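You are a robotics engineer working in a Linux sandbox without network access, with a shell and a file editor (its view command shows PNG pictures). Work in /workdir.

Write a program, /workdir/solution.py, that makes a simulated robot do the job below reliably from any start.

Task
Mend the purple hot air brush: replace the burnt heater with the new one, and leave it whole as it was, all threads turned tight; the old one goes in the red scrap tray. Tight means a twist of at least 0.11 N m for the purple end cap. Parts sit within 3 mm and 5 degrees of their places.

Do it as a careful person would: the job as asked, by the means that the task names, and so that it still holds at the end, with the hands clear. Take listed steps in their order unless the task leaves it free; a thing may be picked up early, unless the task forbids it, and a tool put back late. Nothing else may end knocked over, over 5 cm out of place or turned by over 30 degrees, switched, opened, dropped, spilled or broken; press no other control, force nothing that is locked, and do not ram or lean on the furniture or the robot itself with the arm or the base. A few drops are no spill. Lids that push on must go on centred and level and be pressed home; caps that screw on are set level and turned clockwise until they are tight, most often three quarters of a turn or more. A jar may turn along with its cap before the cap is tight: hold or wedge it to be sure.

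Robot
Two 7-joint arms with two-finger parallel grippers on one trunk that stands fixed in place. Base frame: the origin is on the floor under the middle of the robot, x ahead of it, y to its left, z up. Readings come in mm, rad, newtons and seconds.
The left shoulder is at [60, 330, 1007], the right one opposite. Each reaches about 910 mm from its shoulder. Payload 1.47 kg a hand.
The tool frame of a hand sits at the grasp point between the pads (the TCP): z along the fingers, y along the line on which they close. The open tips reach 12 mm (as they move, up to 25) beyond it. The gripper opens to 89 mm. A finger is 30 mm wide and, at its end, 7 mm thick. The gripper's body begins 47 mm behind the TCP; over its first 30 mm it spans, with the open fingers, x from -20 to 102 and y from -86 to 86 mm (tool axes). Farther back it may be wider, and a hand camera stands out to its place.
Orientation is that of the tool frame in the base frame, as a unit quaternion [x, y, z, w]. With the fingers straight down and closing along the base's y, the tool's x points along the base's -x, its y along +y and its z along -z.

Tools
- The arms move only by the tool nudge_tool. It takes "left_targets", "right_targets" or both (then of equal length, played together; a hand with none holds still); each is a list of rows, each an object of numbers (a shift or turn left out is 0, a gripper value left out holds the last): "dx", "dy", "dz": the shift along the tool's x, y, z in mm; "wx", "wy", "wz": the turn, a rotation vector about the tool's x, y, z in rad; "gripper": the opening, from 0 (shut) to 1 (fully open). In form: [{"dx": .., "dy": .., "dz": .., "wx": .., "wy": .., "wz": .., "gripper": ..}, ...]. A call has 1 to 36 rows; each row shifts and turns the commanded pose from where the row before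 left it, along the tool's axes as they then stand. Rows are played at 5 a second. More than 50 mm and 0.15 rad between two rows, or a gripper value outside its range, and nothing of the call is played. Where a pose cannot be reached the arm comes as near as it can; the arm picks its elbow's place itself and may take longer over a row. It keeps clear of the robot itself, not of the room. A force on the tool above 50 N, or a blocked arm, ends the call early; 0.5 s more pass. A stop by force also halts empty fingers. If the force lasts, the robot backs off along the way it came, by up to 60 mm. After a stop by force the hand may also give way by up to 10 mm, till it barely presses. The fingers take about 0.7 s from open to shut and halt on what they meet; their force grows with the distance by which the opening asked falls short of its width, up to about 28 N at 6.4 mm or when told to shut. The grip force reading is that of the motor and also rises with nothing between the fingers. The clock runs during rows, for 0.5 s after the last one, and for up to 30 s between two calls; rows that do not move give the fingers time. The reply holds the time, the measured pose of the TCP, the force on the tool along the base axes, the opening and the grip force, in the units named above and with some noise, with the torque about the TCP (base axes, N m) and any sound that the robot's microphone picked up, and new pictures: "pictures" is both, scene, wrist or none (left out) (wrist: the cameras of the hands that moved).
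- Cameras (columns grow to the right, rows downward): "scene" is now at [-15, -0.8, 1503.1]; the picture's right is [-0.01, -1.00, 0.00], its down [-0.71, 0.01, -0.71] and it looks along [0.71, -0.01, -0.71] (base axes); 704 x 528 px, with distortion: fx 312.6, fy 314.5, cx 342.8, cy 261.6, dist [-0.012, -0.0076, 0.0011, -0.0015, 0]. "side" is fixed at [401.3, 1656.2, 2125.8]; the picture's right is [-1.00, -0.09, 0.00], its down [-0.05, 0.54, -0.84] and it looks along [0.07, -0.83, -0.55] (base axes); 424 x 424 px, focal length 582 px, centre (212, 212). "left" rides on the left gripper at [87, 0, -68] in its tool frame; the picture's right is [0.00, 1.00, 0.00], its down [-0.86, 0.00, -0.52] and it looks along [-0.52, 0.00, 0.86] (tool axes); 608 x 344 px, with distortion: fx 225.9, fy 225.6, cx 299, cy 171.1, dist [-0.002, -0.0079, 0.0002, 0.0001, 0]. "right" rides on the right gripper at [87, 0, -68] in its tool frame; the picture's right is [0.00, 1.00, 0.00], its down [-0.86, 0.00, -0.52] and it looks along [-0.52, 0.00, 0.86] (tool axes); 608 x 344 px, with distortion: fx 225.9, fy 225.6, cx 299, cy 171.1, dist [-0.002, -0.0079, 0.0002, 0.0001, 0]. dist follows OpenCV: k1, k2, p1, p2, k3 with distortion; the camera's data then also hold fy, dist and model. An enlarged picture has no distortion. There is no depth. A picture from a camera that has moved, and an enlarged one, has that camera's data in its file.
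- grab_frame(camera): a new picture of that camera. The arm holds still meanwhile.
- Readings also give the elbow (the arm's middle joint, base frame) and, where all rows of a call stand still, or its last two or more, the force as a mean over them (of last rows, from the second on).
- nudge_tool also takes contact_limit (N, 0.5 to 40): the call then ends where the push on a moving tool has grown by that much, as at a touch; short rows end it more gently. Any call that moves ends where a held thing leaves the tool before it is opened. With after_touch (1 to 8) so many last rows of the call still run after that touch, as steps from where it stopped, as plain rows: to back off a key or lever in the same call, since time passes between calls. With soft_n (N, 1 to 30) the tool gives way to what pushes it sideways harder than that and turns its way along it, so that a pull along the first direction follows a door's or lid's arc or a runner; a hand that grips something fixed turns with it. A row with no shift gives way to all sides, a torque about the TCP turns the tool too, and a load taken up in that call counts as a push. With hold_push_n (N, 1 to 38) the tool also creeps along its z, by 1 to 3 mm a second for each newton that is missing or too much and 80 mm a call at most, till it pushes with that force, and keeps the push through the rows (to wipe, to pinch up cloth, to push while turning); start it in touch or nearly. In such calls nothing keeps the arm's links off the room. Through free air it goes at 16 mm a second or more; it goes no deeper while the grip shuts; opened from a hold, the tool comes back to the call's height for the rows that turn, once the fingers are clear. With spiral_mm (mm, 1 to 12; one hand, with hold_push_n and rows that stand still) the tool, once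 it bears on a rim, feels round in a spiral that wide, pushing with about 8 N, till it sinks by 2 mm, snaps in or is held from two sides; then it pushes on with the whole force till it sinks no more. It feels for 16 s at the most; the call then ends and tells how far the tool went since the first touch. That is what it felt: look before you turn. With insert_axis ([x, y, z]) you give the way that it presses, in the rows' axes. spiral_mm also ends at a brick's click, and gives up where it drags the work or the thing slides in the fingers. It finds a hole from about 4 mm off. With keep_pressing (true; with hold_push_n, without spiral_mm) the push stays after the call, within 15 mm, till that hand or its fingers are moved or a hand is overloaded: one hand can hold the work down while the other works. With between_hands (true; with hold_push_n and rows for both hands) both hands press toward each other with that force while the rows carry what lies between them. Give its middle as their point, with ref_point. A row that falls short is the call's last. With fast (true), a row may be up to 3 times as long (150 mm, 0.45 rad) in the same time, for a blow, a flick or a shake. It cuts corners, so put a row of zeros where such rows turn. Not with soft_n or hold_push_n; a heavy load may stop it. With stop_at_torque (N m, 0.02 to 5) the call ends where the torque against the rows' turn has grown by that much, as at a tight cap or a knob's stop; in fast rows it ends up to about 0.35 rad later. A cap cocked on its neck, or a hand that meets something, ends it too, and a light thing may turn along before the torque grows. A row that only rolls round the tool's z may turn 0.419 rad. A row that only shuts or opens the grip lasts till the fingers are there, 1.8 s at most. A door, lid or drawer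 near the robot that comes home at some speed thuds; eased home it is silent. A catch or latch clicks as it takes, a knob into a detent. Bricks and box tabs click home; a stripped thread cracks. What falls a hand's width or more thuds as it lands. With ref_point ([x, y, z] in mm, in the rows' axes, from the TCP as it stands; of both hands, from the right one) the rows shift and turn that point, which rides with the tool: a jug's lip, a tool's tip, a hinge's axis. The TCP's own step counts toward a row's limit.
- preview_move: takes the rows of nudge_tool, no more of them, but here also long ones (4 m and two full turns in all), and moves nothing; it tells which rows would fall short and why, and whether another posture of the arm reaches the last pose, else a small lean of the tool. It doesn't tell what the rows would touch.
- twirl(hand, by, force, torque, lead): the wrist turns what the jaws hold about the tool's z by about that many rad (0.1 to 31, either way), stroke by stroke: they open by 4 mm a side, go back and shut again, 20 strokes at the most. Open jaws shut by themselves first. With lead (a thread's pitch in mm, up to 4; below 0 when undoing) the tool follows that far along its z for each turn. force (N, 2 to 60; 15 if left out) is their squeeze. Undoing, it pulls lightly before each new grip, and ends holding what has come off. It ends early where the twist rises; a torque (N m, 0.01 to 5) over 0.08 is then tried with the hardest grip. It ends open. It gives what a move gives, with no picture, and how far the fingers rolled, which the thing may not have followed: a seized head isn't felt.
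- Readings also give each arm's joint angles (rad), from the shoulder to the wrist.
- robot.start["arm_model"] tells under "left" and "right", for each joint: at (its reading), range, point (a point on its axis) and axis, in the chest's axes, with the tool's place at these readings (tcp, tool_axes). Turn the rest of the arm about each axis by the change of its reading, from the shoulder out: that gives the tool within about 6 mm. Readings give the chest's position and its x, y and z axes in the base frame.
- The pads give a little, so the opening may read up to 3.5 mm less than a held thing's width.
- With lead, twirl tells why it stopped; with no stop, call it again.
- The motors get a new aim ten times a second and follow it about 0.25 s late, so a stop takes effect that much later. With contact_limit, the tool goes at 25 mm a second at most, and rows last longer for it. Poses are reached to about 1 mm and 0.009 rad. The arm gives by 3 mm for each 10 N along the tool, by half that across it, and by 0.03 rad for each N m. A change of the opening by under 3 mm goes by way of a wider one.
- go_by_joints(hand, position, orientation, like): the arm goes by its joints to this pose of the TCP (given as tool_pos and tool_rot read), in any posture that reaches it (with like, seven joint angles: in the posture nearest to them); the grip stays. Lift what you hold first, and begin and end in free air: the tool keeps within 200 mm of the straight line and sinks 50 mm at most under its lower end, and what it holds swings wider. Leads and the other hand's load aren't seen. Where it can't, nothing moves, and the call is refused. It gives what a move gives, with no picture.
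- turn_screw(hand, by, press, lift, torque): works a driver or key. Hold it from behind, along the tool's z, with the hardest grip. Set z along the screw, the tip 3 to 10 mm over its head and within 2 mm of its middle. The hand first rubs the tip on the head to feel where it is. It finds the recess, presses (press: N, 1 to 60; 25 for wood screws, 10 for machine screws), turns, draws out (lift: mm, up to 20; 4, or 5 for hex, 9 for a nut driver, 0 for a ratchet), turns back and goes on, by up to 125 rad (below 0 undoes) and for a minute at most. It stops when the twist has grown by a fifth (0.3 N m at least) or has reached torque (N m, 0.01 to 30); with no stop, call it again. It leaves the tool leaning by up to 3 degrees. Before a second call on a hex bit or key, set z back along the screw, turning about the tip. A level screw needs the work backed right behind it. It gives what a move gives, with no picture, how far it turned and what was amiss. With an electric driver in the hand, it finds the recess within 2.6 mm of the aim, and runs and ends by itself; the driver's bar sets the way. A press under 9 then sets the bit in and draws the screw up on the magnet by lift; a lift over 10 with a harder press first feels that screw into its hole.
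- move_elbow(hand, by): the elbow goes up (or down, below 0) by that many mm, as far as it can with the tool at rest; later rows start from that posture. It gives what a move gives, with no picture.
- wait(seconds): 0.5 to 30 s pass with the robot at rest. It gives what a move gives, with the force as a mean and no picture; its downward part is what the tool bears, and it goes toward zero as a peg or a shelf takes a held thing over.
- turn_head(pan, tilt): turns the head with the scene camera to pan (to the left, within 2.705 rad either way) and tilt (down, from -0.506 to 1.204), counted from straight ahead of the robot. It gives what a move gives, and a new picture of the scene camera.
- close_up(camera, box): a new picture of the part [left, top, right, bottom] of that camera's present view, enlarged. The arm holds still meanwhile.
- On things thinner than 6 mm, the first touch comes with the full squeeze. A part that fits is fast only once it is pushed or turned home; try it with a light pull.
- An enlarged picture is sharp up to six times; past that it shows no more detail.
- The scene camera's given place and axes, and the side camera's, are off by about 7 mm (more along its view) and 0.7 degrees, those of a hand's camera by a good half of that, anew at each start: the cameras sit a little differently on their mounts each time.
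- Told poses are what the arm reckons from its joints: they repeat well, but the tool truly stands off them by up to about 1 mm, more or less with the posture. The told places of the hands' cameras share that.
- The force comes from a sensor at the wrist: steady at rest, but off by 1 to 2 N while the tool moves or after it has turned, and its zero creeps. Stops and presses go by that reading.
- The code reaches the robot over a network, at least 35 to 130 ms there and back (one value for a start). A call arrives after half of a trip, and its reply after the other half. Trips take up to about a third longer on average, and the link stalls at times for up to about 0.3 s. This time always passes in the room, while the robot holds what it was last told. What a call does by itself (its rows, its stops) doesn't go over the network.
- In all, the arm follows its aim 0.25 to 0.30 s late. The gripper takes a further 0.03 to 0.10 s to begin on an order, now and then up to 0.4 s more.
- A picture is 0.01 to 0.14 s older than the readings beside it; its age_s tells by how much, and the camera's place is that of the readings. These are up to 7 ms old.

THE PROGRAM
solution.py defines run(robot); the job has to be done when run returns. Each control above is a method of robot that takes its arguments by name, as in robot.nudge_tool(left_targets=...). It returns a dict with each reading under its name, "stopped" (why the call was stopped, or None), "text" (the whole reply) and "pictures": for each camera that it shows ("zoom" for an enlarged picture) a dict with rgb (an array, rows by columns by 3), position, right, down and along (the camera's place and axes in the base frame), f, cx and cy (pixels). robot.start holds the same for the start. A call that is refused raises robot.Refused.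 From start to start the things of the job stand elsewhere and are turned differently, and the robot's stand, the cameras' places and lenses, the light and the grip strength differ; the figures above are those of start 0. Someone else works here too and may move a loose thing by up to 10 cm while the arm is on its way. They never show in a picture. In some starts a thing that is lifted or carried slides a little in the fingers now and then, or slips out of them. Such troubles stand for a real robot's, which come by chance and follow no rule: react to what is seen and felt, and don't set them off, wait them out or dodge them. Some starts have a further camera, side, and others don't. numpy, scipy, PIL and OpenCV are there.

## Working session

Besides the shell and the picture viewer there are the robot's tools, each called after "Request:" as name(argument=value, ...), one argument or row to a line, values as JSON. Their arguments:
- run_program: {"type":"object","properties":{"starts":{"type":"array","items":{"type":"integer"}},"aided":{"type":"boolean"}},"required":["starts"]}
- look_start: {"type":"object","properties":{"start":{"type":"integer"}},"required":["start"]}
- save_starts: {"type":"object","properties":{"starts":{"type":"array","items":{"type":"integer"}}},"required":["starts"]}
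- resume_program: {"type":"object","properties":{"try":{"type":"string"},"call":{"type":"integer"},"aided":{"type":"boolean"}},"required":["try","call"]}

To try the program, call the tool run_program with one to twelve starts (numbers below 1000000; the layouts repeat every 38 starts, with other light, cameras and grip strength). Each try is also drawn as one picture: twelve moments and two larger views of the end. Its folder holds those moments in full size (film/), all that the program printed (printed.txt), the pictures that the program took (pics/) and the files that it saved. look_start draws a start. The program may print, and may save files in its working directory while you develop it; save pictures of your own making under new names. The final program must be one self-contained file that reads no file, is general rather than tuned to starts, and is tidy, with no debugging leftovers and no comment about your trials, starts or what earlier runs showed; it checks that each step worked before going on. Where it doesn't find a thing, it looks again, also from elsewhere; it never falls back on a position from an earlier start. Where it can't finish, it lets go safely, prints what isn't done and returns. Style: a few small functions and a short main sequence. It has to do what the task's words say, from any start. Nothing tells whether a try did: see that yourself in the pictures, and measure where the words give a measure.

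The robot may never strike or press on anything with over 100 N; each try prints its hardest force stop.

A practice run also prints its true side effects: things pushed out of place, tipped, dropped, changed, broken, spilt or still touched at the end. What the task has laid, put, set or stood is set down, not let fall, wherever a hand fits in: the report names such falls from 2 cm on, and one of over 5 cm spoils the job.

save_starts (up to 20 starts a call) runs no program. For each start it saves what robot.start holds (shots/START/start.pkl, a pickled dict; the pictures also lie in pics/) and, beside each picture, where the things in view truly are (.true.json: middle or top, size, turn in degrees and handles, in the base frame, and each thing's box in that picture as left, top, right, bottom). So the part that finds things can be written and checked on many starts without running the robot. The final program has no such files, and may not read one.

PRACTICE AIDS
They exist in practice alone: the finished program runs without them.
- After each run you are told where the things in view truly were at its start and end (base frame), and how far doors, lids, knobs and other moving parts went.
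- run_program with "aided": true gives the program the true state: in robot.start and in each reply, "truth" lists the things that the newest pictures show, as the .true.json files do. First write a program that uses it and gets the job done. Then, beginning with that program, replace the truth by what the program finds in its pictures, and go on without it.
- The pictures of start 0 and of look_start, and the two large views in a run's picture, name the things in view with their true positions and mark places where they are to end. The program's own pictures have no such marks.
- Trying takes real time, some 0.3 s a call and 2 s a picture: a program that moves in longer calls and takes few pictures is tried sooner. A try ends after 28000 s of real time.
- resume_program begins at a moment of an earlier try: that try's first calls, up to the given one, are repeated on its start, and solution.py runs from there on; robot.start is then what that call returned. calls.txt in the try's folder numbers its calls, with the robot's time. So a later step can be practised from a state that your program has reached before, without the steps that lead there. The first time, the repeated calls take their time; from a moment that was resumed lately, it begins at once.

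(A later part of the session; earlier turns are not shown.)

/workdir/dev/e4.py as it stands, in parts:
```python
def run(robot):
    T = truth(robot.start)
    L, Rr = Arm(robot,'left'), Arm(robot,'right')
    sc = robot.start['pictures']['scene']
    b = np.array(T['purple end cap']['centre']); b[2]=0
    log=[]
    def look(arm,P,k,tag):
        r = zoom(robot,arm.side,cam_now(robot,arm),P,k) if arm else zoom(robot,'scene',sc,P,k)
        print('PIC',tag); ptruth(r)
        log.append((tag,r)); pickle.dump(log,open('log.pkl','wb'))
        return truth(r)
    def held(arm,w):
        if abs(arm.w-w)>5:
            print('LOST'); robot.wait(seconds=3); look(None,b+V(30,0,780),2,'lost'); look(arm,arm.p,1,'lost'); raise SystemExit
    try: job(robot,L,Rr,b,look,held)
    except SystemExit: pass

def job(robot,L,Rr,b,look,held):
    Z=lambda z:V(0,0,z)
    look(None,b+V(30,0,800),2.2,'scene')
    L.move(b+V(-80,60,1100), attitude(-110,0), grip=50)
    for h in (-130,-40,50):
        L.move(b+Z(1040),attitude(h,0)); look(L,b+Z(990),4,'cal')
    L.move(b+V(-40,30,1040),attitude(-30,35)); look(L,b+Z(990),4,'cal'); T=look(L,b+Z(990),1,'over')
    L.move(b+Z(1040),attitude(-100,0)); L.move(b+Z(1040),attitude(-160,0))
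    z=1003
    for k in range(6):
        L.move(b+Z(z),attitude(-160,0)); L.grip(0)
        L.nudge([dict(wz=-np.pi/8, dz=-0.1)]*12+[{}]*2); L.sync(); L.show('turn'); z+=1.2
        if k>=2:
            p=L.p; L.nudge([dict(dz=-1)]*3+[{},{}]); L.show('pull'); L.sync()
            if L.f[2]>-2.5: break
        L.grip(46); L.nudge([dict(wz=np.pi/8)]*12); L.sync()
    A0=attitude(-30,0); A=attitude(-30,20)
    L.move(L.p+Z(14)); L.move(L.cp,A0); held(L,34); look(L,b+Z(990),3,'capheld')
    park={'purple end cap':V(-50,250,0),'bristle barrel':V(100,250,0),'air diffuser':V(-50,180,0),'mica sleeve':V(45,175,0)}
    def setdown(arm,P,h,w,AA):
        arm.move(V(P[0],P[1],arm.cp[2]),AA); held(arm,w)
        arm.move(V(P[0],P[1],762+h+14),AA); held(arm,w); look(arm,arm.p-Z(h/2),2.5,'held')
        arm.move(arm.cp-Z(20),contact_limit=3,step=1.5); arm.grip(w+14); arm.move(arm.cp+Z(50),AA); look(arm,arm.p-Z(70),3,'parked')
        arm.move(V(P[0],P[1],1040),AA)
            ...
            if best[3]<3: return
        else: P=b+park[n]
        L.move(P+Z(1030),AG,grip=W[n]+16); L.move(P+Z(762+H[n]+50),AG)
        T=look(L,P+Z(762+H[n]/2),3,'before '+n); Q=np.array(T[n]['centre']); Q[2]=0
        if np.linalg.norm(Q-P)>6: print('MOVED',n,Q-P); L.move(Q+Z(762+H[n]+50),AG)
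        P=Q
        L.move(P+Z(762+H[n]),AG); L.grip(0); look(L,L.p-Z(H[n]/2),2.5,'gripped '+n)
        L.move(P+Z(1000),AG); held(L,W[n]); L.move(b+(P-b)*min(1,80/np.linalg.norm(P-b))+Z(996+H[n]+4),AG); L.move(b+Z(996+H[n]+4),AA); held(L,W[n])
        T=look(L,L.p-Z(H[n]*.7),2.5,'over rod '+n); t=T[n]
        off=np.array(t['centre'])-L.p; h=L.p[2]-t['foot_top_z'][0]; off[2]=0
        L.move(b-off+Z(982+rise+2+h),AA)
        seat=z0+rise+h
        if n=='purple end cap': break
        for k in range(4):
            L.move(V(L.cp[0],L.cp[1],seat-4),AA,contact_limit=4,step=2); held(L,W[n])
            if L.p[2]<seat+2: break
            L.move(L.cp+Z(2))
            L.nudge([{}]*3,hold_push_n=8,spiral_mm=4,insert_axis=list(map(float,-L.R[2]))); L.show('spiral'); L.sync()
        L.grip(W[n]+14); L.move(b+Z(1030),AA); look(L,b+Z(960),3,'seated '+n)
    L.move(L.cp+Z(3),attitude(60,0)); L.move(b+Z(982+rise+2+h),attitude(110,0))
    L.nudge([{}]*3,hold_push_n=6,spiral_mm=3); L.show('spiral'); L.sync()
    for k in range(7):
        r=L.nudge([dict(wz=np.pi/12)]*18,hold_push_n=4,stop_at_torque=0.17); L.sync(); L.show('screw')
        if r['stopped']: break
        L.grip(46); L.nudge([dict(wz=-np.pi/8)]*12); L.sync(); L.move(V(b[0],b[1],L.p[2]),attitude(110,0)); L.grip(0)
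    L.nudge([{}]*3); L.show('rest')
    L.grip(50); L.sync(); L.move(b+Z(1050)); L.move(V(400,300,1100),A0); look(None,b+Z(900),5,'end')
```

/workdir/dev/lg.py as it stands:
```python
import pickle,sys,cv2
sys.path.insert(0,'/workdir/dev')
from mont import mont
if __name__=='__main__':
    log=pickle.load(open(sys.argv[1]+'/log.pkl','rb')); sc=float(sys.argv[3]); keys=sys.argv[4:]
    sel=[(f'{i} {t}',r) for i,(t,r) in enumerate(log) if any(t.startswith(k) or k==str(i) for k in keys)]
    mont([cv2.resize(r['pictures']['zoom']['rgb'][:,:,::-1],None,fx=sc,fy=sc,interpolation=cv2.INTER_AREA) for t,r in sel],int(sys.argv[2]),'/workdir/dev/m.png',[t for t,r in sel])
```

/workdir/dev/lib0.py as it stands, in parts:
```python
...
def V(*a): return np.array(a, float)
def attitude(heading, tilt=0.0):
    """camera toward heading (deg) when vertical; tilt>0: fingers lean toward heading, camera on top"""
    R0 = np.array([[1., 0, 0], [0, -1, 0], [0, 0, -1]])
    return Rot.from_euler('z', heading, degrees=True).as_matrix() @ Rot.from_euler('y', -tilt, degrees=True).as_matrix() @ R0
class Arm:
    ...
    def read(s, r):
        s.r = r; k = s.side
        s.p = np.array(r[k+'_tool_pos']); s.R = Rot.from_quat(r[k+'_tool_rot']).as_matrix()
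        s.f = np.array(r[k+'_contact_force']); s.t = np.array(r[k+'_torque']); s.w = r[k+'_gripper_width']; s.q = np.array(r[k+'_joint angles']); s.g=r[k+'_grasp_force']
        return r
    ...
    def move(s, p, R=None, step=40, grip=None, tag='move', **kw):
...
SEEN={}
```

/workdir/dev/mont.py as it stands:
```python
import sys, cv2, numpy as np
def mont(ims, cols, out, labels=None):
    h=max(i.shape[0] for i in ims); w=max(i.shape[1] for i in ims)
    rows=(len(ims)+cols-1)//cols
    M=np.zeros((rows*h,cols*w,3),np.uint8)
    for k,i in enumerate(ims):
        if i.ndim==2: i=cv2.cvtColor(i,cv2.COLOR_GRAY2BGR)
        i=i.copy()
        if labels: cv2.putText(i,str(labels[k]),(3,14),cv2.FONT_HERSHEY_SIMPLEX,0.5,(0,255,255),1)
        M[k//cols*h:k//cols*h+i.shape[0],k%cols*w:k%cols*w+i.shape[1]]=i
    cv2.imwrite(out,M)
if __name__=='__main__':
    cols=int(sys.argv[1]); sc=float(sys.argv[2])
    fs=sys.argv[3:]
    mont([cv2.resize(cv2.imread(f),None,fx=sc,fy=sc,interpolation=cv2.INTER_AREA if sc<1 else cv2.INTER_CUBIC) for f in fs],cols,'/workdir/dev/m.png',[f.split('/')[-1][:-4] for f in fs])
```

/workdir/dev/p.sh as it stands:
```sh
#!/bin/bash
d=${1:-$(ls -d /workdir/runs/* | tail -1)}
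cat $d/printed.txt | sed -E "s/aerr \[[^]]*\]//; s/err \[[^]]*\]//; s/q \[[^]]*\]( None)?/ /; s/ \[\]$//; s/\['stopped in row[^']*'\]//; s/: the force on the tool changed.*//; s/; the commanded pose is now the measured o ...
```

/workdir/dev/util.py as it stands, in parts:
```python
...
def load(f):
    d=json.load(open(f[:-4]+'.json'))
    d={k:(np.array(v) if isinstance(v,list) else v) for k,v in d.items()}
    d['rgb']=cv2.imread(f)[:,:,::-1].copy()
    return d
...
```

Request:
run_program(
  starts=[0,1],
  aided=true,
)

```text
start 0: the program ran to its end; ended at 56 s after 38 calls; force stops 0; side effects: hb tip is still touched; picture: runs/015_start0/film.png
truly, at the start (base frame, mm): bristle barrel middle [570.0, 90.0, 924.0], turned -90.0 degrees; new heater middle [644.0, 48.0, 800.0], turned 112.0 degrees; purple end cap middle [570.0, 90.0, 987.0], turned -90.0 degrees; scrap top [675.0, -130.0, 766.0], turned -90.0 degrees
truly, at the end (base frame, mm): bristle barrel middle [570.0, 90.0, 928.0], turned -92.0 degrees; new heater middle [644.0, 48.0, 800.0], turned 112.0 degrees; purple end cap middle [570.0, 90.0, 990.0], turned -117.0 degrees; scrap top [675.0, -130.0, 766.0], turned -90.0 degrees; purple brush handle middle [569.0, 90.0, 876.0], turned -92.0 degrees; brush repair board middle [620.0, 90.0, 777.0], turned -90.0 degrees; red scrap tray middle [675.0, -130.0, 777.0], turned -90.0 degrees
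 -0.83  2.37] aerr [ -0.07  -0.62 -25.49] F [0.  0.6 4.4] T [-0.11, -0.13, 0.2] w 34.0 28.0 q [ 0.86  0.33 -0.5   1.55  0.16  1.3  -0.81] None []
     bristle barrel [570.0, 90.0, 927.0] [47.0, 47.0, 100.0] -92.0 0 [877.0, 977.0]
     purple end cap [570.0, 90.0, 990.0] [34.0, 34.0, 25.0] -107.0 0 [977.0, 1002.0]
[46.9] left turn: p [ 570.6   89.4 1008.3] err [ 0.51 -0.63  2.27] aerr [ -0.02  -0.15 -28.48] F [-0.8  0.6  4.5] T [-0.13, -0.04, 0.19] w 34.0 28.1 q [ 0.85  0.33 -0.49  1.54  0.16  1.31 -0.86] None []
     purple end cap [570.0, 90.0, 990.0] [34.0, 34.0, 25.0] -108.0 0 [977.0, 1002.0]
     purple brush handle [569.0, 90.0, 876.0] [43.0, 45.0, 220.0] -92.0 0 [766.0, 986.0]
[48.3] left turn: p [ 570.7   89.5 1008.3] err [ 0.61 -0.53  2.27] aerr [ -0.07  -0.26 -31.27] F [-1.   0.2  4.5] T [-0.11, -0.07, 0.24] w 34.4 27.9 q [ 0.84  0.33 -0.48  1.54  0.16  1.31 -0.91] None []
     bristle barrel [570.0, 90.0, 928.0] [47.0, 47.0, 100.0] -92.0 0 [878.0, 978.0]
     purple end cap [570.0, 90.0, 990.0] [34.0, 34.0, 25.0] -109.0 0 [978.0, 1003.0]
[49.8] left turn: p [ 570.7   89.5 1008.3] err [ 0.61 -0.53  2.27] aerr [  0.23  -0.12 -34.39] F [-0.7  0.6  4.9] T [-0.05, -0.03, 0.16] w 34.4 27.9 q [ 0.83  0.33 -0.47  1.54  0.15  1.31 -0.96] None []
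     purple end cap [570.0, 90.0, 990.0] [34.0, 34.0, 25.0] -111.0 0 [978.0, 1003.0]
[51.2] left turn: p [ 570.7   89.5 1008.3] err [ 0.61 -0.53  2.27] aerr [  0.08  -0.19 -37.23] F [-0.7  0.6  4.6] T [-0.07, -0.06, 0.29] w 34.4 28.3 q [ 0.83  0.33 -0.47  1.54  0.15  1.31 -1.01] None []
     purple end cap [570.0, 90.0, 990.0] [34.0, 34.0, 25.0] -114.0 0 [978.0, 1003.0]
[52.6] left turn: p [ 570.3   89.7 1008.4] err [ 0.21 -0.33  2.37] aerr [  0.11  -0.45 -40.33] F [0.  0.5 4.4] T [-0.09, -0.14, 0.28] w 34.4 27.7 q [ 0.82  0.33 -0.46  1.54  0.14  1.3  -1.06] None []
     purple end cap [570.0, 90.0, 990.0] [34.0, 34.0, 25.0] -115.0 0 [978.0, 1003.0]
[54.0] left turn: p [ 570.7   89.8 1008.3] err [ 0.61 -0.23  2.27] aerr [ -0.1   -0.   -43.09] F [-0.8  0.3  5.7] T [-0.1, -0.05, 0.31] w 34.0 28.7 q [ 0.81  0.33 -0.45  1.53  0.15  1.31 -1.11] None []
     purple end cap [570.0, 90.0, 990.0] [34.0, 34.0, 25.0] -116.0 0 [978.0, 1003.0]
[55.6] left turn: p [ 570.8   89.8 1008.2] err [ 0.71 -0.23  2.17] aerr [  0.05   0.07 -46.18] F [-1.1  0.4  4.9] T [-0.04, -0.02, 0.35] w 34.0 28.2 q [ 0.81  0.33 -0.44  1.53  0.14  1.31 -1.16] None []
     purple end cap [570.0, 90.0, 990.0] [34.0, 34.0, 25.0] -117.0 0 [978.0, 1003.0]

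start 1: the program ran to its end; ended at 73 s after 15 calls; force stops 0; side effects: hb barrel is still touched; hb tip is still touched; picture: runs/015_start1/film.png
truly, at the start (base frame, mm): bristle barrel middle [620.0, 140.0, 924.0], turned -90.0 degrees; new heater middle [557.0, 11.0, 800.0], turned 168.0 degrees; purple end cap middle [620.0, 140.0, 987.0], turned -90.0 degrees; scrap top [725.0, -80.0, 766.0], turned -90.0 degrees
truly, at the end (base frame, mm): bristle barrel middle [623.0, 140.0, 926.0], turned -90.0 degrees; new heater middle [557.0, 11.0, 800.0], turned 168.0 degrees; purple end cap middle [624.0, 140.0, 989.0], turned -52.0 degrees; scrap top [725.0, -80.0, 766.0], turned -90.0 degrees; purple brush handle middle [621.0, 140.0, 874.0], turned -90.0 degrees; brush repair board middle [670.0, 140.0, 777.0], turned -90.0 degrees; red scrap tray middle [725.0, -80.0, 777.0], turned -90.0 degrees
 turn: p [ 620.1  140.3 1006.7] err [0.07 0.18 0.79] aerr [ 0.05  0.03 25.01] F [-0.3 -0.3  0.3] T [0.05, -0.04, 0.0] w 34.3 27.8 q [ 1.05  0.63 -1.06  1.36  0.55  1.45 -0.25] None []
     purple end cap [620.0, 140.0, 987.0] [34.0, 34.0, 25.0] -65.0 0 [975.0, 1000.0]
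[16.0] left turn: p [ 619.7  140.2 1006.8] err [-0.33  0.08  0.89] aerr [ 0.05  0.03 30.2 ] F [-0.3 -0.1  2.6] T [0.03, 0.01, -0.01] w 34.3 27.9 q [ 1.05  0.64 -1.07  1.36  0.56  1.46 -0.17] None []
     purple end cap [620.0, 140.0, 988.0] [34.0, 34.0, 25.0] -60.0 0 [975.0, 1000.0]
[46.6] left : p [ 620.4  140.  1009.2] err [ 0.37 -0.12  3.29] aerr [-0.03 -0.19 30.2 ] F [-0.4 -0.2  5.2] T [0.05, -0.02, -0.02] w 34.3 27.7 q [ 1.05  0.64 -1.07  1.36  0.55  1.46 -0.16] None []
     bristle barrel [620.0, 140.0, 928.0] [47.0, 47.0, 100.0] -90.0 0 [877.0, 978.0]
     purple end cap [621.0, 140.0, 990.0] [34.0, 34.0, 25.0] -60.0 0 [977.0, 1003.0]
     purple brush handle [619.0, 140.0, 876.0] [43.0, 45.0, 220.0] -90.0 0 [765.0, 986.0]
[53.2] left push: p [ 624.2  140.3 1001.1] err [ 4.17  0.18 -4.81] aerr [-0.79 -1.27 30.2 ] F [-1.1 -0.1 29.7] T [0.02, 0.07, -0.02] w 34.0 28.0 q [ 1.06  0.63 -1.07  1.39  0.56  1.41 -0.17] None []
     bristle barrel [623.0, 140.0, 927.0] [47.0, 47.0, 100.0] -90.0 1 [877.0, 978.0]
     purple end cap [624.0, 140.0, 990.0] [34.0, 34.0, 25.0] -52.0 1 [977.0, 1003.0]
     purple brush handle [621.0, 140.0, 875.0] [43.0, 45.0, 220.0] -90.0 1 [765.0, 986.0]
[59.8] left push: p [ 624.3  140.3 1000.7] err [ 4.27  0.18 -5.21] aerr [-0.79 -1.27 30.2 ] F [-1.2 -0.1 29.5] T [0.04, 0.07, -0.02] w 34.0 27.8 q [ 1.06  0.63 -1.06  1.4   0.56  1.41 -0.17] None []
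     bristle barrel [623.0, 140.0, 927.0] [47.0, 47.0, 100.0] -90.0 1 [876.0, 977.0]
     purple end cap [624.0, 140.0, 989.0] [34.0, 34.0, 25.0] -52.0 1 [976.0, 1002.0]
     purple brush handle [621.0, 140.0, 875.0] [43.0, 45.0, 220.0] -90.0 1 [764.0, 985.0]
[66.4] left push: p [ 624.5  140.4 1000.5] err [ 4.47  0.28 -5.41] aerr [-0.79 -1.27 30.2 ] F [-1.5 -0.1 31. ] T [0.02, 0.1, -0.02] w 34.0 27.8 q [ 1.06  0.63 -1.06  1.4   0.55  1.4  -0.17] None []
[73.0] left push: p [ 624.4  140.4 1000.3] err [ 4.37  0.28 -5.61] aerr [-0.79 -1.27 30.2 ] F [-1.  -0.1 29.4] T [-0.03, 0.05, -0.02] w 34.0 28.1 q [ 1.06  0.63 -1.06  1.4   0.55  1.4  -0.17] None []
     bristle barrel [623.0, 140.0, 926.0] [47.0, 47.0, 100.0] -90.0 1 [876.0, 977.0]
     purple brush handle [621.0, 140.0, 874.0] [43.0, 45.0, 220.0] -90.0 1 [764.0, 985.0]
```

```bash
cd /workdir; dev/p.sh runs/015_start0 | grep -E "turn|cap|barrel|handle" | sed -E 's/.*turn: .*T \[[^,]*,[^,]*, ([^]]*)\] w [0-9.]* [0-9.]*/\nTz \1/; s/ purple end cap \[[^]]*\] ([-0-9]*).*/cap \1/; s/ bristle barrel \[[^]]*\] ([-0-9]*).*/bar \1/; s/ purple brush handle \[[^]]*\] ([-0-9]*).*/han \1/' | tr '\n' ' ' | sed 's/ Tz/|/g'
```

```text
bar -90 cap -90 han -90 | -0.06  cap -87 | -0.07  bar -90 cap -84 han -90 | -0.04  cap -81 | -0.04  cap -78 | -0.03  cap -75 | -0.01  cap -65 | -0.01  cap -55 | -0.02  cap -45 | 0.02  bar -90 cap -55 han -90 | 0  cap -65 | 0.01  cap -68 | 0.02  cap -71 | 0.03  cap -74 | 0.04  cap -76 | 0.07  cap -79 | 0.07  cap -82 | 0.07  bar -90 cap -85 han -90 | 0.08  bar -90 cap -88 han -90 | 0.1  bar -91 cap -91 | 0.12  cap -94 han -91 | 0.12  cap -96 | 0.14  cap -98 | 0.15  cap -100 | 0.15  cap -102 | 0.17  cap -103 | 0.18  cap -105 | 0.2  bar -92 cap -107 | 0.19  cap -108 han -92 | 0.24  bar -92 cap -109 | 0.16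  cap -111 | 0.29  cap -114 | 0.28  cap -115 | 0.31  cap -116 | 0.35  cap -117 
```

```bash
cd /workdir; python3 - <<'EOF'
s=open('dev/e4.py').read()
s=s[:s.index("    L.move(L.cp+Z(3),attitude(60,0))")]
s=s.replace("if L.p[2]<seat+2: break","if L.p[2]<seat+3: break")
s=s.replace("T=look(L,L.p-Z(H[n]*.7),2.5,'over rod '+n); t=T[n]","T=look(L,L.p-Z(H[n]*.35),2.5,'over rod '+n); t=T[n]; rise=SEEN['purple brush handle']['foot_top_z'][0]-762")
s=s.replace("for k in range(4):\n            L.move(V(L.cp[0]","for k in range(2):\n            L.move(V(L.cp[0]")
s=s.replace("attitude(-160,0)","attitude(-172,0)").replace("dz=-0.1)]*12","dz=-0.1)]*14").replace("wz=np.pi/8)]*12","wz=np.pi/8)]*14").replace("z+=1.2","z+=1.4")
s=s.replace("log.append((tag,r)); pickle.dump(log,open('log.pkl','wb'))","log.append((tag,r))").replace("    except SystemExit: pass","    except SystemExit: pass\n    finally: pickle.dump(log,open('log.pkl','wb')); print(' '*2500)")
open('dev/e4.py','w').write(s)
EOF
cat dev/lib0.py dev/e4.py > solution.py
```

```text
(no output)
```

Request:
run_program(
  starts=[0,2,3,4,5,6,8,9,11,12,13,14],
  aided=true,
)

```text
start 0: the program ran to its end; ended at 272 s after 189 calls; force stops 0; side effects: hb tip is still touched; picture: runs/016_start0/film.png
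truly, at the start (base frame, mm): bristle barrel middle [570.0, 90.0, 924.0], turned -90.0 degrees; new heater middle [644.0, 48.0, 800.0], turned 112.0 degrees; purple end cap middle [570.0, 90.0, 987.0], turned -90.0 degrees; scrap top [675.0, -130.0, 766.0], turned -90.0 degrees
truly, at the end (base frame, mm): bristle barrel middle [569.0, 90.0, 929.0], turned -91.0 degrees; new heater middle [570.0, 90.0, 917.0], turned -169.0 degrees; purple end cap middle [570.0, 90.0, 1001.0], turned -90.0 degrees; burnt heater middle [675.0, -131.0, 804.0], turned -90.0 degrees; scrap top [675.0, -130.0, 766.0], turned -90.0 degrees; purple brush handle middle [569.0, 90.0, 877.0], turned -90.0 degrees; brush repair board middle [620.0, 90.0, 777.0], turned -90.0 degrees; red scrap tray middle [675.0, -130.0, 777.0], turned -90.0 degrees; brush leaflet middle [694.0, -465.0, 883.0], turned -94.0 degrees

start 2: the program ran to its end; ended at 283 s after 189 calls; force stops 0; side effects: hb tip is still touched; picture: runs/016_start2/film.png
truly, at the start (base frame, mm): bristle barrel middle [620.0, 90.0, 924.0], turned -90.0 degrees; new heater middle [570.0, 8.0, 800.0], turned -144.0 degrees; purple end cap middle [620.0, 90.0, 987.0], turned -90.0 degrees; scrap top [671.0, -98.0, 766.0], turned -7.0 degrees
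truly, at the end (base frame, mm): bristle barrel middle [619.0, 90.0, 929.0], turned -90.0 degrees; new heater middle [620.0, 90.0, 917.0], turned -144.0 degrees; purple end cap middle [619.0, 90.0, 1001.0], turned -92.0 degrees; burnt heater middle [671.0, -98.0, 804.0], turned -90.0 degrees; scrap top [671.0, -98.0, 766.0], turned -7.0 degrees; purple brush handle middle [619.0, 90.0, 877.0], turned -90.0 degrees; brush repair board middle [670.0, 90.0, 777.0], turned -90.0 degrees; red scrap tray middle [671.0, -98.0, 777.0], turned -7.0 degrees; brush leaflet middle [655.0, -496.0, 883.0], turned -85.0 degrees

start 3: the program ran to its end; ended at 310 s after 195 calls; force stops 1, the hardest at 50 N; side effects: hb tip is still touched; picture: runs/016_start3/film.png
truly, at the start (base frame, mm): bristle barrel middle [620.0, 40.0, 924.0], turned -90.0 degrees; new heater middle [604.0, -32.0, 800.0], turned -106.0 degrees; purple end cap middle [620.0, 40.0, 987.0], turned -90.0 degrees; scrap top [725.0, -180.0, 766.0], turned -90.0 degrees
truly, at the end (base frame, mm): air diffuser middle [623.0, 41.0, 968.0], turned -99.0 degrees; bristle barrel middle [623.0, 41.0, 930.0], turned -91.0 degrees; new heater middle [623.0, 40.0, 918.0], turned -126.0 degrees; purple end cap middle [620.0, 40.0, 1002.0], turned -85.0 degrees; burnt heater middle [725.0, -180.0, 804.0], turned -90.0 degrees; scrap top [725.0, -180.0, 766.0], turned -90.0 degrees; purple brush handle middle [621.0, 40.0, 878.0], turned -90.0 degrees; brush repair board middle [670.0, 40.0, 777.0], turned -90.0 degrees; red scrap tray middle [725.0, -180.0, 777.0], turned -90.0 degrees; brush leaflet middle [675.0, -540.0, 883.0], turned -102.0 degrees

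start 4: the program ran to its end; ended at 270 s after 189 calls; force stops 0; side effects: hb tip is still touched; picture: runs/016_start4/film.png
truly, at the start (base frame, mm): bristle barrel middle [620.0, 140.0, 924.0], turned -90.0 degrees; new heater middle [588.0, -36.0, 800.0], turned -5.0 degrees; purple end cap middle [620.0, 140.0, 987.0], turned -90.0 degrees; scrap top [725.0, -80.0, 766.0], turned -90.0 degrees
truly, at the end (base frame, mm): air diffuser middle [620.0, 140.0, 967.0], turned -91.0 degrees; bristle barrel middle [620.0, 141.0, 929.0], turned -90.0 degrees; new heater middle [620.0, 140.0, 917.0], turned -4.0 degrees; purple end cap middle [620.0, 140.0, 1002.0], turned -83.0 degrees; burnt heater middle [725.0, -80.0, 804.0], turned -90.0 degrees; scrap top [725.0, -80.0, 766.0], turned -90.0 degrees; purple brush handle middle [619.0, 140.0, 877.0], turned -90.0 degrees; brush repair board middle [670.0, 140.0, 777.0], turned -90.0 degrees; red scrap tray middle [725.0, -80.0, 777.0], turned -90.0 degrees; brush leaflet middle [661.0, -460.0, 883.0], turned -80.0 degrees

start 5: the program ran to its end; ended at 303 s after 192 calls; force stops 1, the hardest at 50 N; side effects: hb tip is still touched; picture: runs/016_start5/film.png
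truly, at the start (base frame, mm): bristle barrel middle [570.0, 140.0, 924.0], turned -90.0 degrees; new heater middle [619.0, 209.0, 800.0], turned -84.0 degrees; purple end cap middle [570.0, 140.0, 987.0], turned -90.0 degrees; scrap top [602.0, -42.0, 766.0], turned -155.0 degrees
truly, at the end (base frame, mm): air diffuser middle [543.0, 311.0, 769.0], turned -85.0 degrees; bristle barrel middle [569.0, 144.0, 930.0], turned -92.0 degrees; new heater middle [569.0, 142.0, 918.0], turned -83.0 degrees; purple end cap middle [571.0, 140.0, 1003.0], turned -76.0 degrees; burnt heater middle [603.0, -43.0, 804.0], turned -90.0 degrees; scrap top [602.0, -42.0, 766.0], turned -155.0 degrees; purple brush handle middle [569.0, 142.0, 878.0], turned -90.0 degrees; brush repair board middle [620.0, 140.0, 777.0], turned -90.0 degrees; red scrap tray middle [602.0, -42.0, 777.0], turned -155.0 degrees; brush leaflet middle [618.0, -410.0, 883.0], turned -75.0 degrees

start 6: the program ran to its end; ended at 277 s after 189 calls; force stops 0; side effects: hb tip is still touched; picture: runs/016_start6/film.png
truly, at the start (base frame, mm): bristle barrel middle [570.0, 40.0, 924.0], turned -90.0 degrees; new heater middle [595.0, -29.0, 800.0], turned -136.0 degrees; purple end cap middle [570.0, 40.0, 987.0], turned -90.0 degrees; scrap top [580.0, -184.0, 766.0], turned 160.0 degrees
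truly, at the end (base frame, mm): bristle barrel middle [569.0, 40.0, 929.0], turned -90.0 degrees; new heater middle [570.0, 40.0, 918.0], turned 175.0 degrees; purple end cap middle [570.0, 40.0, 1002.0], turned -113.0 degrees; burnt heater middle [580.0, -185.0, 804.0], turned -90.0 degrees; scrap top [580.0, -184.0, 766.0], turned 160.0 degrees; purple brush handle middle [569.0, 40.0, 877.0], turned -90.0 degrees; brush repair board middle [620.0, 40.0, 777.0], turned -90.0 degrees; red scrap tray middle [580.0, -184.0, 777.0], turned 160.0 degrees; brush leaflet middle [636.0, -503.0, 883.0], turned -87.0 degrees

start 8: the program ran to its end; ended at 160 s after 115 calls; force stops 0; side effects: none; picture: runs/016_start8/film.png
truly, at the start (base frame, mm): bristle barrel middle [570.0, 40.0, 924.0], turned -90.0 degrees; new heater middle [620.0, 9.0, 800.0], turned -170.0 degrees; purple end cap middle [570.0, 40.0, 987.0], turned -90.0 degrees; scrap top [675.0, -180.0, 766.0], turned -90.0 degrees
truly, at the end (base frame, mm): mica sleeve middle [616.0, 216.0, 800.0], turned -90.0 degrees; air diffuser middle [521.0, 220.0, 769.0], turned -90.0 degrees; bristle barrel middle [670.0, 290.0, 812.0], turned -90.0 degrees; new heater middle [620.0, 9.0, 800.0], turned -170.0 degrees; purple end cap middle [520.0, 290.0, 774.0], turned -112.0 degrees; burnt heater middle [675.0, -180.0, 804.0], turned -90.0 degrees; scrap top [675.0, -180.0, 766.0], turned -90.0 degrees; purple brush handle middle [569.0, 40.0, 876.0], turned -90.0 degrees; brush repair board middle [620.0, 40.0, 777.0], turned -90.0 degrees; red scrap tray middle [675.0, -180.0, 777.0], turned -90.0 degrees; brush leaflet middle [683.0, -527.0, 883.0], turned -98.0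 degrees

start 9: the program ran to its end; ended at 283 s after 189 calls; force stops 0; side effects: hb tip is still touched; picture: runs/016_start9/film.png
truly, at the start (base frame, mm): bristle barrel middle [570.0, 140.0, 924.0], turned -90.0 degrees; new heater middle [579.0, -75.0, 800.0], turned -23.0 degrees; purple end cap middle [570.0, 140.0, 987.0], turned -90.0 degrees; scrap top [675.0, -80.0, 766.0], turned -90.0 degrees
truly, at the end (base frame, mm): bristle barrel middle [570.0, 141.0, 929.0], turned -90.0 degrees; new heater middle [570.0, 140.0, 917.0], turned -24.0 degrees; purple end cap middle [570.0, 141.0, 1003.0], turned -91.0 degrees; burnt heater middle [674.0, -79.0, 804.0], turned -90.0 degrees; scrap top [675.0, -80.0, 766.0], turned -90.0 degrees; purple brush handle middle [569.0, 140.0, 877.0], turned -90.0 degrees; brush repair board middle [620.0, 140.0, 777.0], turned -90.0 degrees; red scrap tray middle [675.0, -80.0, 777.0], turned -90.0 degrees; brush leaflet middle [656.0, -392.0, 883.0], turned -92.0 degrees

start 11: the program ran to its end; ended at 281 s after 189 calls; force stops 0; side effects: hb tip is still touched; picture: runs/016_start11/film.png
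truly, at the start (base frame, mm): bristle barrel middle [670.0, 190.0, 924.0], turned -90.0 degrees; new heater middle [667.0, 258.0, 800.0], turned -45.0 degrees; purple end cap middle [670.0, 190.0, 987.0], turned -90.0 degrees; scrap top [775.0, -30.0, 766.0], turned -90.0 degrees
truly, at the end (base frame, mm): bristle barrel middle [668.0, 191.0, 929.0], turned -91.0 degrees; new heater middle [669.0, 190.0, 917.0], turned -73.0 degrees; purple end cap middle [670.0, 190.0, 1001.0], turned -77.0 degrees; burnt heater middle [774.0, -31.0, 804.0], turned -90.0 degrees; scrap top [775.0, -30.0, 766.0], turned -90.0 degrees; purple brush handle middle [669.0, 190.0, 877.0], turned -90.0 degrees; brush repair board middle [720.0, 190.0, 777.0], turned -90.0 degrees; red scrap tray middle [775.0, -30.0, 777.0], turned -90.0 degrees; brush leaflet middle [760.0, -358.0, 883.0], turned -102.0 degrees

start 12: the program ran to its end; ended at 276 s after 189 calls; force stops 0; side effects: hb tip is still touched; picture: runs/016_start12/film.png
truly, at the start (base frame, mm): bristle barrel middle [620.0, 190.0, 924.0], turned -90.0 degrees; new heater middle [546.0, -1.0, 800.0], turned 136.0 degrees; purple end cap middle [620.0, 190.0, 987.0], turned -90.0 degrees; scrap top [665.0, 10.0, 766.0], turned -140.0 degrees
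truly, at the end (base frame, mm): bristle barrel middle [620.0, 190.0, 929.0], turned -90.0 degrees; new heater middle [620.0, 190.0, 917.0], turned 137.0 degrees; purple end cap middle [619.0, 189.0, 1001.0], turned -84.0 degrees; burnt heater middle [665.0, 10.0, 804.0], turned -90.0 degrees; scrap top [665.0, 10.0, 766.0], turned -140.0 degrees; purple brush handle middle [619.0, 190.0, 877.0], turned -90.0 degrees; brush repair board middle [670.0, 190.0, 777.0], turned -90.0 degrees; red scrap tray middle [665.0, 10.0, 777.0], turned -140.0 degrees; brush leaflet middle [698.0, -370.0, 883.0], turned -100.0 degrees

start 13: the program ran to its end; ended at 311 s after 197 calls; force stops 0; side effects: hb tip is still touched; picture: runs/016_start13/film.png
truly, at the start (base frame, mm): bristle barrel middle [670.0, 90.0, 924.0], turned -90.0 degrees; new heater middle [717.0, 37.0, 800.0], turned -121.0 degrees; purple end cap middle [670.0, 90.0, 987.0], turned -90.0 degrees; scrap top [687.0, -125.0, 766.0], turned 131.0 degrees
truly, at the end (base frame, mm): air diffuser middle [672.0, 90.0, 968.0], turned -99.0 degrees; bristle barrel middle [671.0, 89.0, 930.0], turned -90.0 degrees; new heater middle [671.0, 90.0, 919.0], turned 170.0 degrees; purple end cap middle [671.0, 89.0, 1002.0], turned -75.0 degrees; burnt heater middle [688.0, -124.0, 804.0], turned -90.0 degrees; scrap top [687.0, -125.0, 766.0], turned 131.0 degrees; purple brush handle middle [670.0, 90.0, 878.0], turned -90.0 degrees; brush repair board middle [720.0, 90.0, 777.0], turned -90.0 degrees; red scrap tray middle [687.0, -125.0, 777.0], turned 131.0 degrees; brush leaflet middle [690.0, -467.0, 883.0], turned -98.0 degrees

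start 14: the program ran to its end; ended at 289 s after 192 calls; force stops 0; side effects: hb tip is still touched; picture: runs/016_start14/film.png
truly, at the start (base frame, mm): bristle barrel middle [520.0, 40.0, 924.0], turned -90.0 degrees; new heater middle [515.0, -35.0, 800.0], turned -158.0 degrees; purple end cap middle [520.0, 40.0, 987.0], turned -90.0 degrees; scrap top [625.0, -180.0, 766.0], turned -90.0 degrees; purple brush handle middle [519.0, 40.0, 872.0], turned -90.0 degrees
truly, at the end (base frame, mm): bristle barrel middle [518.0, 41.0, 930.0], turned -90.0 degrees; new heater middle [519.0, 40.0, 918.0], turned 171.0 degrees; purple end cap middle [520.0, 41.0, 1001.0], turned -83.0 degrees; burnt heater middle [626.0, -178.0, 804.0], turned -90.0 degrees; scrap top [625.0, -180.0, 766.0], turned -90.0 degrees; purple brush handle middle [518.0, 40.0, 878.0], turned -90.0 degrees; brush repair board middle [570.0, 40.0, 777.0], turned -90.0 degrees; red scrap tray middle [625.0, -180.0, 777.0], turned -90.0 degrees; brush leaflet middle [578.0, -563.0, 883.0], turned -83.0 degrees
```

```bash
cd /workdir; for d in runs/016*; do echo == $d; dev/p.sh $d | grep -E "spiral|LOST|MOVED|PLAN|heard|left the|leaves|reach" | sed -E 's/ T \[[^]]*\]//' | cut -c1-220; done
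```

```text
== runs/016_start0
[144.9] right move: p [ 569.7 90.1 1069.4] F [ 0. 0.1 -0.8] w 18.9 27.7 ['heard: pop']
PLAN (19.2, -110, 20, np.float64(21.902099957835304))
== runs/016_start11
[149.2] right move: p [ 670.1 190.6 1066.6] F [ 0.1 -0.3 -1.1] w 18.8 27.9 ['heard: pop']
PLAN (np.float64(5.699999999999986), 0, 20, np.float64(5.999999999999986))
== runs/016_start12
[146.5] right move: p [ 619.8 190.1 1068.2] F [-0.4 0.5 0. ] w 18.8 25.5 ['heard: pop']
PLAN (20, -30, 20, np.float64(140.41085212282778))
== runs/016_start13
[137.9] right move: p [ 670.4 89.9 1069.1] F [ 0.1 0.3 -2.3] w 18.7 21.3 ['heard: pop']
PLAN (np.float64(8.111373140573182), 40, 20, np.float64(8.811373140573181))
[157.9] left move: p [ 713.1 40.9 1029.5] F [-0.1 0.2 0. ] w 33.7 0.1 ['left hand out of reach, approached as far as the arm can: row 9 (row 9: the arm is stretched; short by 5 mm and 0.07 rad)']
[164.1] left move: p [ 716.1 39.4 1003.3] F [ 0.3 -0.2 -0.6] w 18.7 21.4 ['left hand out of reach, approached as far as the arm can: row 1 (row 1: the arm is stretched; short by 17 mm and 0 rad)']
[182.3] left spiral: p [666.5 89.6 987.4] F [ 0.4 0.2 -0.3] w 18.7 22.3 ['the left tool went since the first touch: [-1.9, -0.6, -78.4]']
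[248.4] left spiral: p [664.2 88.5 988.5] F [ 2.6 -4.7 8.1] w 25.2 21.8 ['the left tool went since the first touch: [-3.9, 0.8, -1.7]']
[295.2] left spiral: p [671.2 89.1 974.9] F [1.4 2.1 6.2] w 47.3 21.9 ['the left tool went since the first touch: [3.3, -1.5, -0.8]']
== runs/016_start14
[144.1] right move: p [ 519.8 40.2 1069.2] F [-0.6 -0.2 0.1] w 18.9 22.7 ['heard: pop']
PLAN (np.float64(12.699999999999985), 0, 20, np.float64(12.999999999999986))
[245] left spiral: p [516. 36.1 988.4] F [0.2 1.3 8.2] w 25.2 22.9 ['the left tool went since the first touch: [-4.1, -3.7, -1.9]']
== runs/016_start2
[147.2] right move: p [ 619.5 89.7 1068.8] F [ 0.5 -0.7 -1.2] w 18.8 28 ['heard: pop']
PLAN (20, -30, 20, np.float64(34.01408311032395))
== runs/016_start3
[146.6] right move: p [ 620.2 39.6 1070.7] F [-0.9 -3.2 -1.9] w 18.9 27.5 ['heard: pop']
PLAN (np.float64(11.48452905954986), -10, 20, np.float64(11.68452905954986))
[244.1] left spiral: p [623.1 41.5 987.6] F [0.3 0. 0.5] w 25.3 27.9 stopped in row 3 (left hand): it sank and bears again, or is held from two sides ['the left tool went since the first touch: [2.3, 2.1, -1.5]', 'stops 
[291.6] left spiral: p [622.9 41.4 974.8] F [-6.5 1.4 7.7] w 47.2 28 ['the left tool went since the first touch: [4, -0.4, 0]', 'stops so far: 1, the hardest at 50 N']
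== runs/016_start4
[142.7] right move: p [ 620. 140.5 1069.7] F [-0.3 -0.3 0.8] w 18.7 27.7 ['heard: pop']
PLAN (20, -30, 20, np.float64(106.4204710660612))
== runs/016_start5
[152.8] right move: p [ 570. 140.2 1068.7] F [-0.4 -0.7 -0.3] w 18.9 22.7 ['heard: pop']
PLAN (20, -30, 20, np.float64(22.255752861126254))
[236.8] left move: p [ 593.7 -13.7 1237.3] F [ 0.1 -0.1 0.2] w 22.8 0.2 ['left hand out of reach, approached as far as the arm can: row 8 (row 8: the arm is stretched; short by 27 mm and 0 rad)', 'stops so far: 1, the ha
[287.2] left spiral: p [568.2 144.2 974.7] F [-2.6 -0.8 7.1] w 47.1 22.8 ['the left tool went since the first touch: [-0.2, 3.1, 0]', 'stops so far: 1, the hardest at 50 N']
== runs/016_start6
[24.1] left turn: p [ 570.1 40.4 1004.2] F [ 1.5 -1.7 -1. ] w 33.9 20.8 ['left hand out of reach, approached as far as the arm can: row 14 (row 14: joint 1, 7 at its end (1 is at the shoulder); short by 1 mm and 0.175 ra
[34.4] left turn: p [ 569.9 41. 1005.4] F [ 1.2 -2. -0.4] w 33.9 20.3 ['left hand out of reach, approached as far as the arm can: row 14 (row 14: joint 1, 7 at its end (1 is at the shoulder); short by 1 mm and 0.175 rad)
[44.4] left turn: p [ 569.7 39.9 1006.9] F [ 1.7 -1.7 -1. ] w 33.9 20.9 ['left hand out of reach, approached as far as the arm can: row 14 (row 14: joint 1, 7 at its end (1 is at the shoulder); short by 1 mm and 0.175 ra
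[57.6] left turn: p [ 569.1 41.1 1008.2] F [ 0. -0.8 -0.6] w 33.9 20.8 ['left hand out of reach, approached as far as the arm can: row 14 (row 14: joint 1, 7 at its end (1 is at the shoulder); short by 1 mm and 0.175 rad
[145.8] right move: p [ 570.2 39.6 1068.4] F [-0.5 1.3 -1.2] w 18.8 20.8 ['heard: pop']
PLAN (np.float64(10.889294417369385), 20, 20, np.float64(11.389294417369385))
[170.5] left move: p [ 595. -26.9 1049. ] F [ 0.4 0.1 -0.3] w 18.8 21.1 ['left hand out of reach, approached as far as the arm can: row 2 (row 2: joint 1 at its end (1 is at the shoulder); short by 25 mm and 0 rad)']
== runs/016_start8
[25.8] left turn: p [ 569.9 40.1 1004.4] F [ 0. -1.7 0.1] w 34 27.6 ['left hand out of reach, approached as far as the arm can: row 14 (row 14: joint 1, 7 at its end (1 is at the shoulder); short by 1 mm and 0.175 rad)']
[36.5] left turn: p [ 570. 40.5 1004.8] F [ 1.4 -1.4 -3.2] w 34 28.3 ['left hand out of reach, approached as far as the arm can: row 14 (row 14: joint 1, 7 at its end (1 is at the shoulder); short by 1 mm and 0.175 rad)'
[47.3] left turn: p [ 569.8 40.5 1006.6] F [ 1.1 -1.6 -0.1] w 34 28.1 ['left hand out of reach, approached as far as the arm can: row 14 (row 14: joint 1, 7 at its end (1 is at the shoulder); short by 1 mm and 0.175 rad)
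[60] left turn: p [ 569.4 40.7 1007.7] F [-0.3 -0.8 -0.3] w 34 27.5 ['left hand out of reach, approached as far as the arm can: row 14 (row 14: joint 1, 7 at its end (1 is at the shoulder); short by 1 mm and 0.175 rad)']
[142.8] right move: p [ 570.2 40.3 1069. ] F [-0.4 0.8 -0.6] w 18.8 28.2 ['heard: pop']
PLAN (np.float64(0), -30, 20, np.float64(0))
== runs/016_start9
[151.1] right move: p [ 570.1 140.6 1069.5] F [ 1.2 0.5 -0.3] w 18.6 27.4 ['heard: pop']
PLAN (20, -30, 20, np.float64(119.6954618136543))
```

```bash
cd /workdir; for s in 3 5; do dev/p.sh runs/016_start$s | grep -m1 -B7 "stops so far" | cut -c1-200; done; python3 - <<'EOF'
import pickle,glob,numpy as np
np.set_printoptions(precision=0,suppress=True)
for d in sorted(glob.glob('runs/01[36]*')):
    log=pickle.load(open(d+'/log.pkl','rb')); out=[]
    n=None
    for t,r in log:
        T={x['name']:x for x in r['truth']}
        if t.startswith('gripped'): n=t[8:]; ref=None
        if n in T and t.startswith(('gripped','lifted','held','over rod')):
            o=np.array(T[n]['centre'])-r[('right' if n=='burnt heater' else 'left')+'_tool_pos']
            if ref is None: ref=o
            elif np.linalg.norm(o-ref)>1.7 or T[n]['tilt']>1: out.append(f"{t[:4]} {n}: {o-ref} {T[n]['tilt']}")
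    print(d,out)
EOF
```

```text
[162.5] left move: p [ 620.4 40.6 1038.9] F [0.2 0.4 0.3] T [-0.05, 0.03, -0.02] w 38.4 0.1 
PIC rod
PIC over
PLAN (np.float64(11.48452905954986), -10, 20, np.float64(11.68452905954986))
[164] left move: p [ 604. -31.8 1029.7] F [0.2 0.1 0.3] T [-0.01, 0.06, -0.02] w 34.4 0 
[165.4] left move: p [603.8 -31.7 886. ] F [ 0. -0.1 0.1] T [0.02, 0.01, 0.01] w 34.4 0 
PIC before new heater
[166.8] left move: p [603.8 -31.5 839.8] F [-0.8 0.4 2.4] T [0.08, -0.03, 0.04] w 34.4 0.5 stopped in row 2 (left hand): the force on the tool passed its limit at 50 N (the readings are from after the
[222.6] left move: p [ 569.5 140.9 1030.2] F [0.4 0.1 0. ] T [-0.01, 0.04, -0.02] w 37.5 0 
PIC seated mica sleeve
[224.4] left move: p [ 518.9 319. 1030.1] F [-0.4 -0.8 0.2] T [0.1, -0.05, 0.04] w 41.7 0.1 
[226.1] left move: p [519.8 320.4 843.1] F [-0.1 -0.5 -0.1] T [0.07, -0.01, 0.02] w 41.7 0 
PIC before air diffuser
[227.2] left move: p [520.2 320.3 793. ] F [-0.2 0. 1.1] T [0.07, 0, 0.02] w 41.7 0.8 
 air diffuser [536, 321, 769] -87 0 [762, 777]
[228.3] left grip: p [521.2 320.5 795.3] F [ 0.7 -0.7 2.6] T [0.05, 0.02, 0.01] w 23.7 0.1 stopped in row 1 (left hand): the force on the tool passed its limit at 50 N (the readings are from after theTraceback (most recent call last):
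  File "<stdin>", line 10, in <module>
KeyError: 'left_tool_pos'
```

```bash
cd /workdir; dev/p.sh runs/016_start5 | grep -n "air diffuser" | head -12;  dev/p.sh runs/016_start5 | grep -A6 -m1 "^\[228.3" | cut -c1-330; python3 - <<'EOF'
import pickle,glob,numpy as np
np.set_printoptions(precision=0,suppress=True)
for d in sorted(glob.glob('runs/01[36]*')):
    log=pickle.load(open(d+'/log.pkl','rb')); out=[]
    n=None
    for t,r in log:
        T={x['name']:x for x in r['truth']}
        if t.startswith('gripped'): n=t[8:]; ref=None
        if n in T and t.startswith(('gripped','lifted','held','over rod')):
            p=r['pictures']['zoom']
            o=np.array([p['right'],p['down'],p['along']])@(np.array(T[n]['centre'])-p['position'])
            if ref is None: ref=o
            elif np.linalg.norm(o-ref)>1.7 or T[n]['tilt']>1: out.append(f"{t[:4]} {n}: {o-ref} {T[n]['tilt']}")
    print(d,out)
print(log[3][1].keys())
EOF
```

```text
82: air diffuser [570, 139, 965] -90 0 [957, 972]
88: air diffuser [570, 140, 965] -90 0 [957, 972]
90: air diffuser [570, 139, 965] -90 0 [957, 972]
108:PIC above air diffuser
110: air diffuser [570, 139, 965] -90 0 [957, 973]
116: air diffuser [570, 140, 965] -90 0 [958, 973]
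118:PIC gripped air diffuser
120: air diffuser [570, 140, 1004] -90 0 [996, 1011]
121:PIC lifted air diffuser
123: air diffuser [520, 320, 1003] -90 0 [995, 1010]
125: air diffuser [520, 320, 784] -90 0 [776, 791]
128: air diffuser [521, 320, 770] -90 0 [762, 777]
[228.3] left grip: p [521.2 320.5 795.3] F [ 0.7 -0.7 2.6] T [0.05, 0.02, 0.01] w 23.7 0.1 stopped in row 1 (left hand): the force on the tool passed its limit at 50 N (the readings are from after the stop); the commanded pose is now the mea ['stops so far: 1, the hardest at 50 N', 'stopped in row 1 (left hand): the force on the
 air diffuser [543, 311, 769] -85 0 [762, 777]
PIC gripped air diffuser
[230.2] left move: p [520.4 319.7 999.6] F [ 0. -0.1 0.2] T [0.02, 0.01, -0.01] w 22.8 0.1 ['stops so far: 1, the hardest at 50 N']
[231.5] left move: p [ 549.5 218.2 1031.5] F [0. 0.4 0.1] T [-0.03, -0.02, -0.02] w 22.8 0.1 ['stops so far: 1, the hardest at 50 N']
[233.5] left move: p [ 569.6 140.9 1031.5] F [-0.2 -0.4 0.2] T [0.06, -0.02, 0.01] w 22.8 0 ['stops so far: 1, the hardest at 50 N']
PIC over rod air diffuser
runs/013_start1 []
runs/013_start7 []
runs/016_start0 []
runs/016_start11 []
runs/016_start12 []
runs/016_start13 ['over new heater: [-1. -1.  0.] 6']
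runs/016_start14 []
runs/016_start2 []
runs/016_start3 []
runs/016_start4 []
runs/016_start5 ['held bristle barrel: [0. 0. 7.] 1', 'over air diffuser: [-131.   83.  258.] 0']
runs/016_start6 []
runs/016_start8 []
runs/016_start9 []
dict_keys(['stopped', 'text', '4.00 times; it has an f, cx and cy of its own', 'truth', 'pictures'])
```

```bash
cd /workdir; python3 dev/lg.py runs/016_start5 2 0.8 "before air" 45 12 14; dev/p.sh runs/016_start5 | sed -n '84,104p' | cut -c1-150
```

```text
[86.9] left move: p [569.1 139.3 971. ] F [1.3 0.6 0.5] T [-0.07, 0.21, -0.06] w 63.3 0.1 
[88.7] left grip: p [569.5 139.4 971.7] F [1.5 0.8 0.9] T [-0.07, 0.24, -0.08] w 47.1 22.9 
 bristle barrel [570, 139, 927] -90 0 [877, 977]
PIC gripped bristle barrel
 air diffuser [570, 140, 965] -90 0 [957, 972]
[91] left move: p [ 569.7 139.2 1090.2] F [ 2. 0.7 -0.7] T [-0.09, 0.28, -0.09] w 47.1 22.8 
 air diffuser [570, 139, 965] -90 0 [957, 972]
 bristle barrel [570, 139, 1046] -90 0 [996, 1096]
PIC lifted bristle barrel
 mica sleeve [570, 140, 919] -90 0 [881, 957]
 burnt heater [570, 140, 915] -90 0 [877, 953]
[93.4] left move: p [ 669.2 388.7 1090.3] F [ 1.9 0.3 -0.2] T [-0.06, 0.3, -0.07] w 47.1 23 
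 bristle barrel [669, 389, 1046] -90 0 [996, 1096]
[96] left move: p [669.7 390.6 871.3] F [ 1.8 0.5 -0.1] T [-0.05, 0.27, -0.07] w 47.1 23.1 
 bristle barrel [669, 391, 820] -90 1 [770, 871]
PIC held
[98.6] left move: p [669.4 390.3 863. ] F [0.5 0.2 0.8] T [0.01, 0.08, -0.03] w 47.1 22.8 stopped in row 9 (left hand)
 bristle barrel [669, 391, 812] -90 1 [762, 862]
[99.6] left grip: p [669.4 390.3 863. ] F [0.2 0.1 0.5] T [-0.01, 0.05, -0.02] w 60.9 0.1 
 bristle barrel [669, 390, 812] -90 0 [762, 862]
[100.9] left move: p [669.2 391.1 912.5] F [ 0. 0.3 -0.3] T [-0.04, -0.01, -0.02] w 60.9 0 
```

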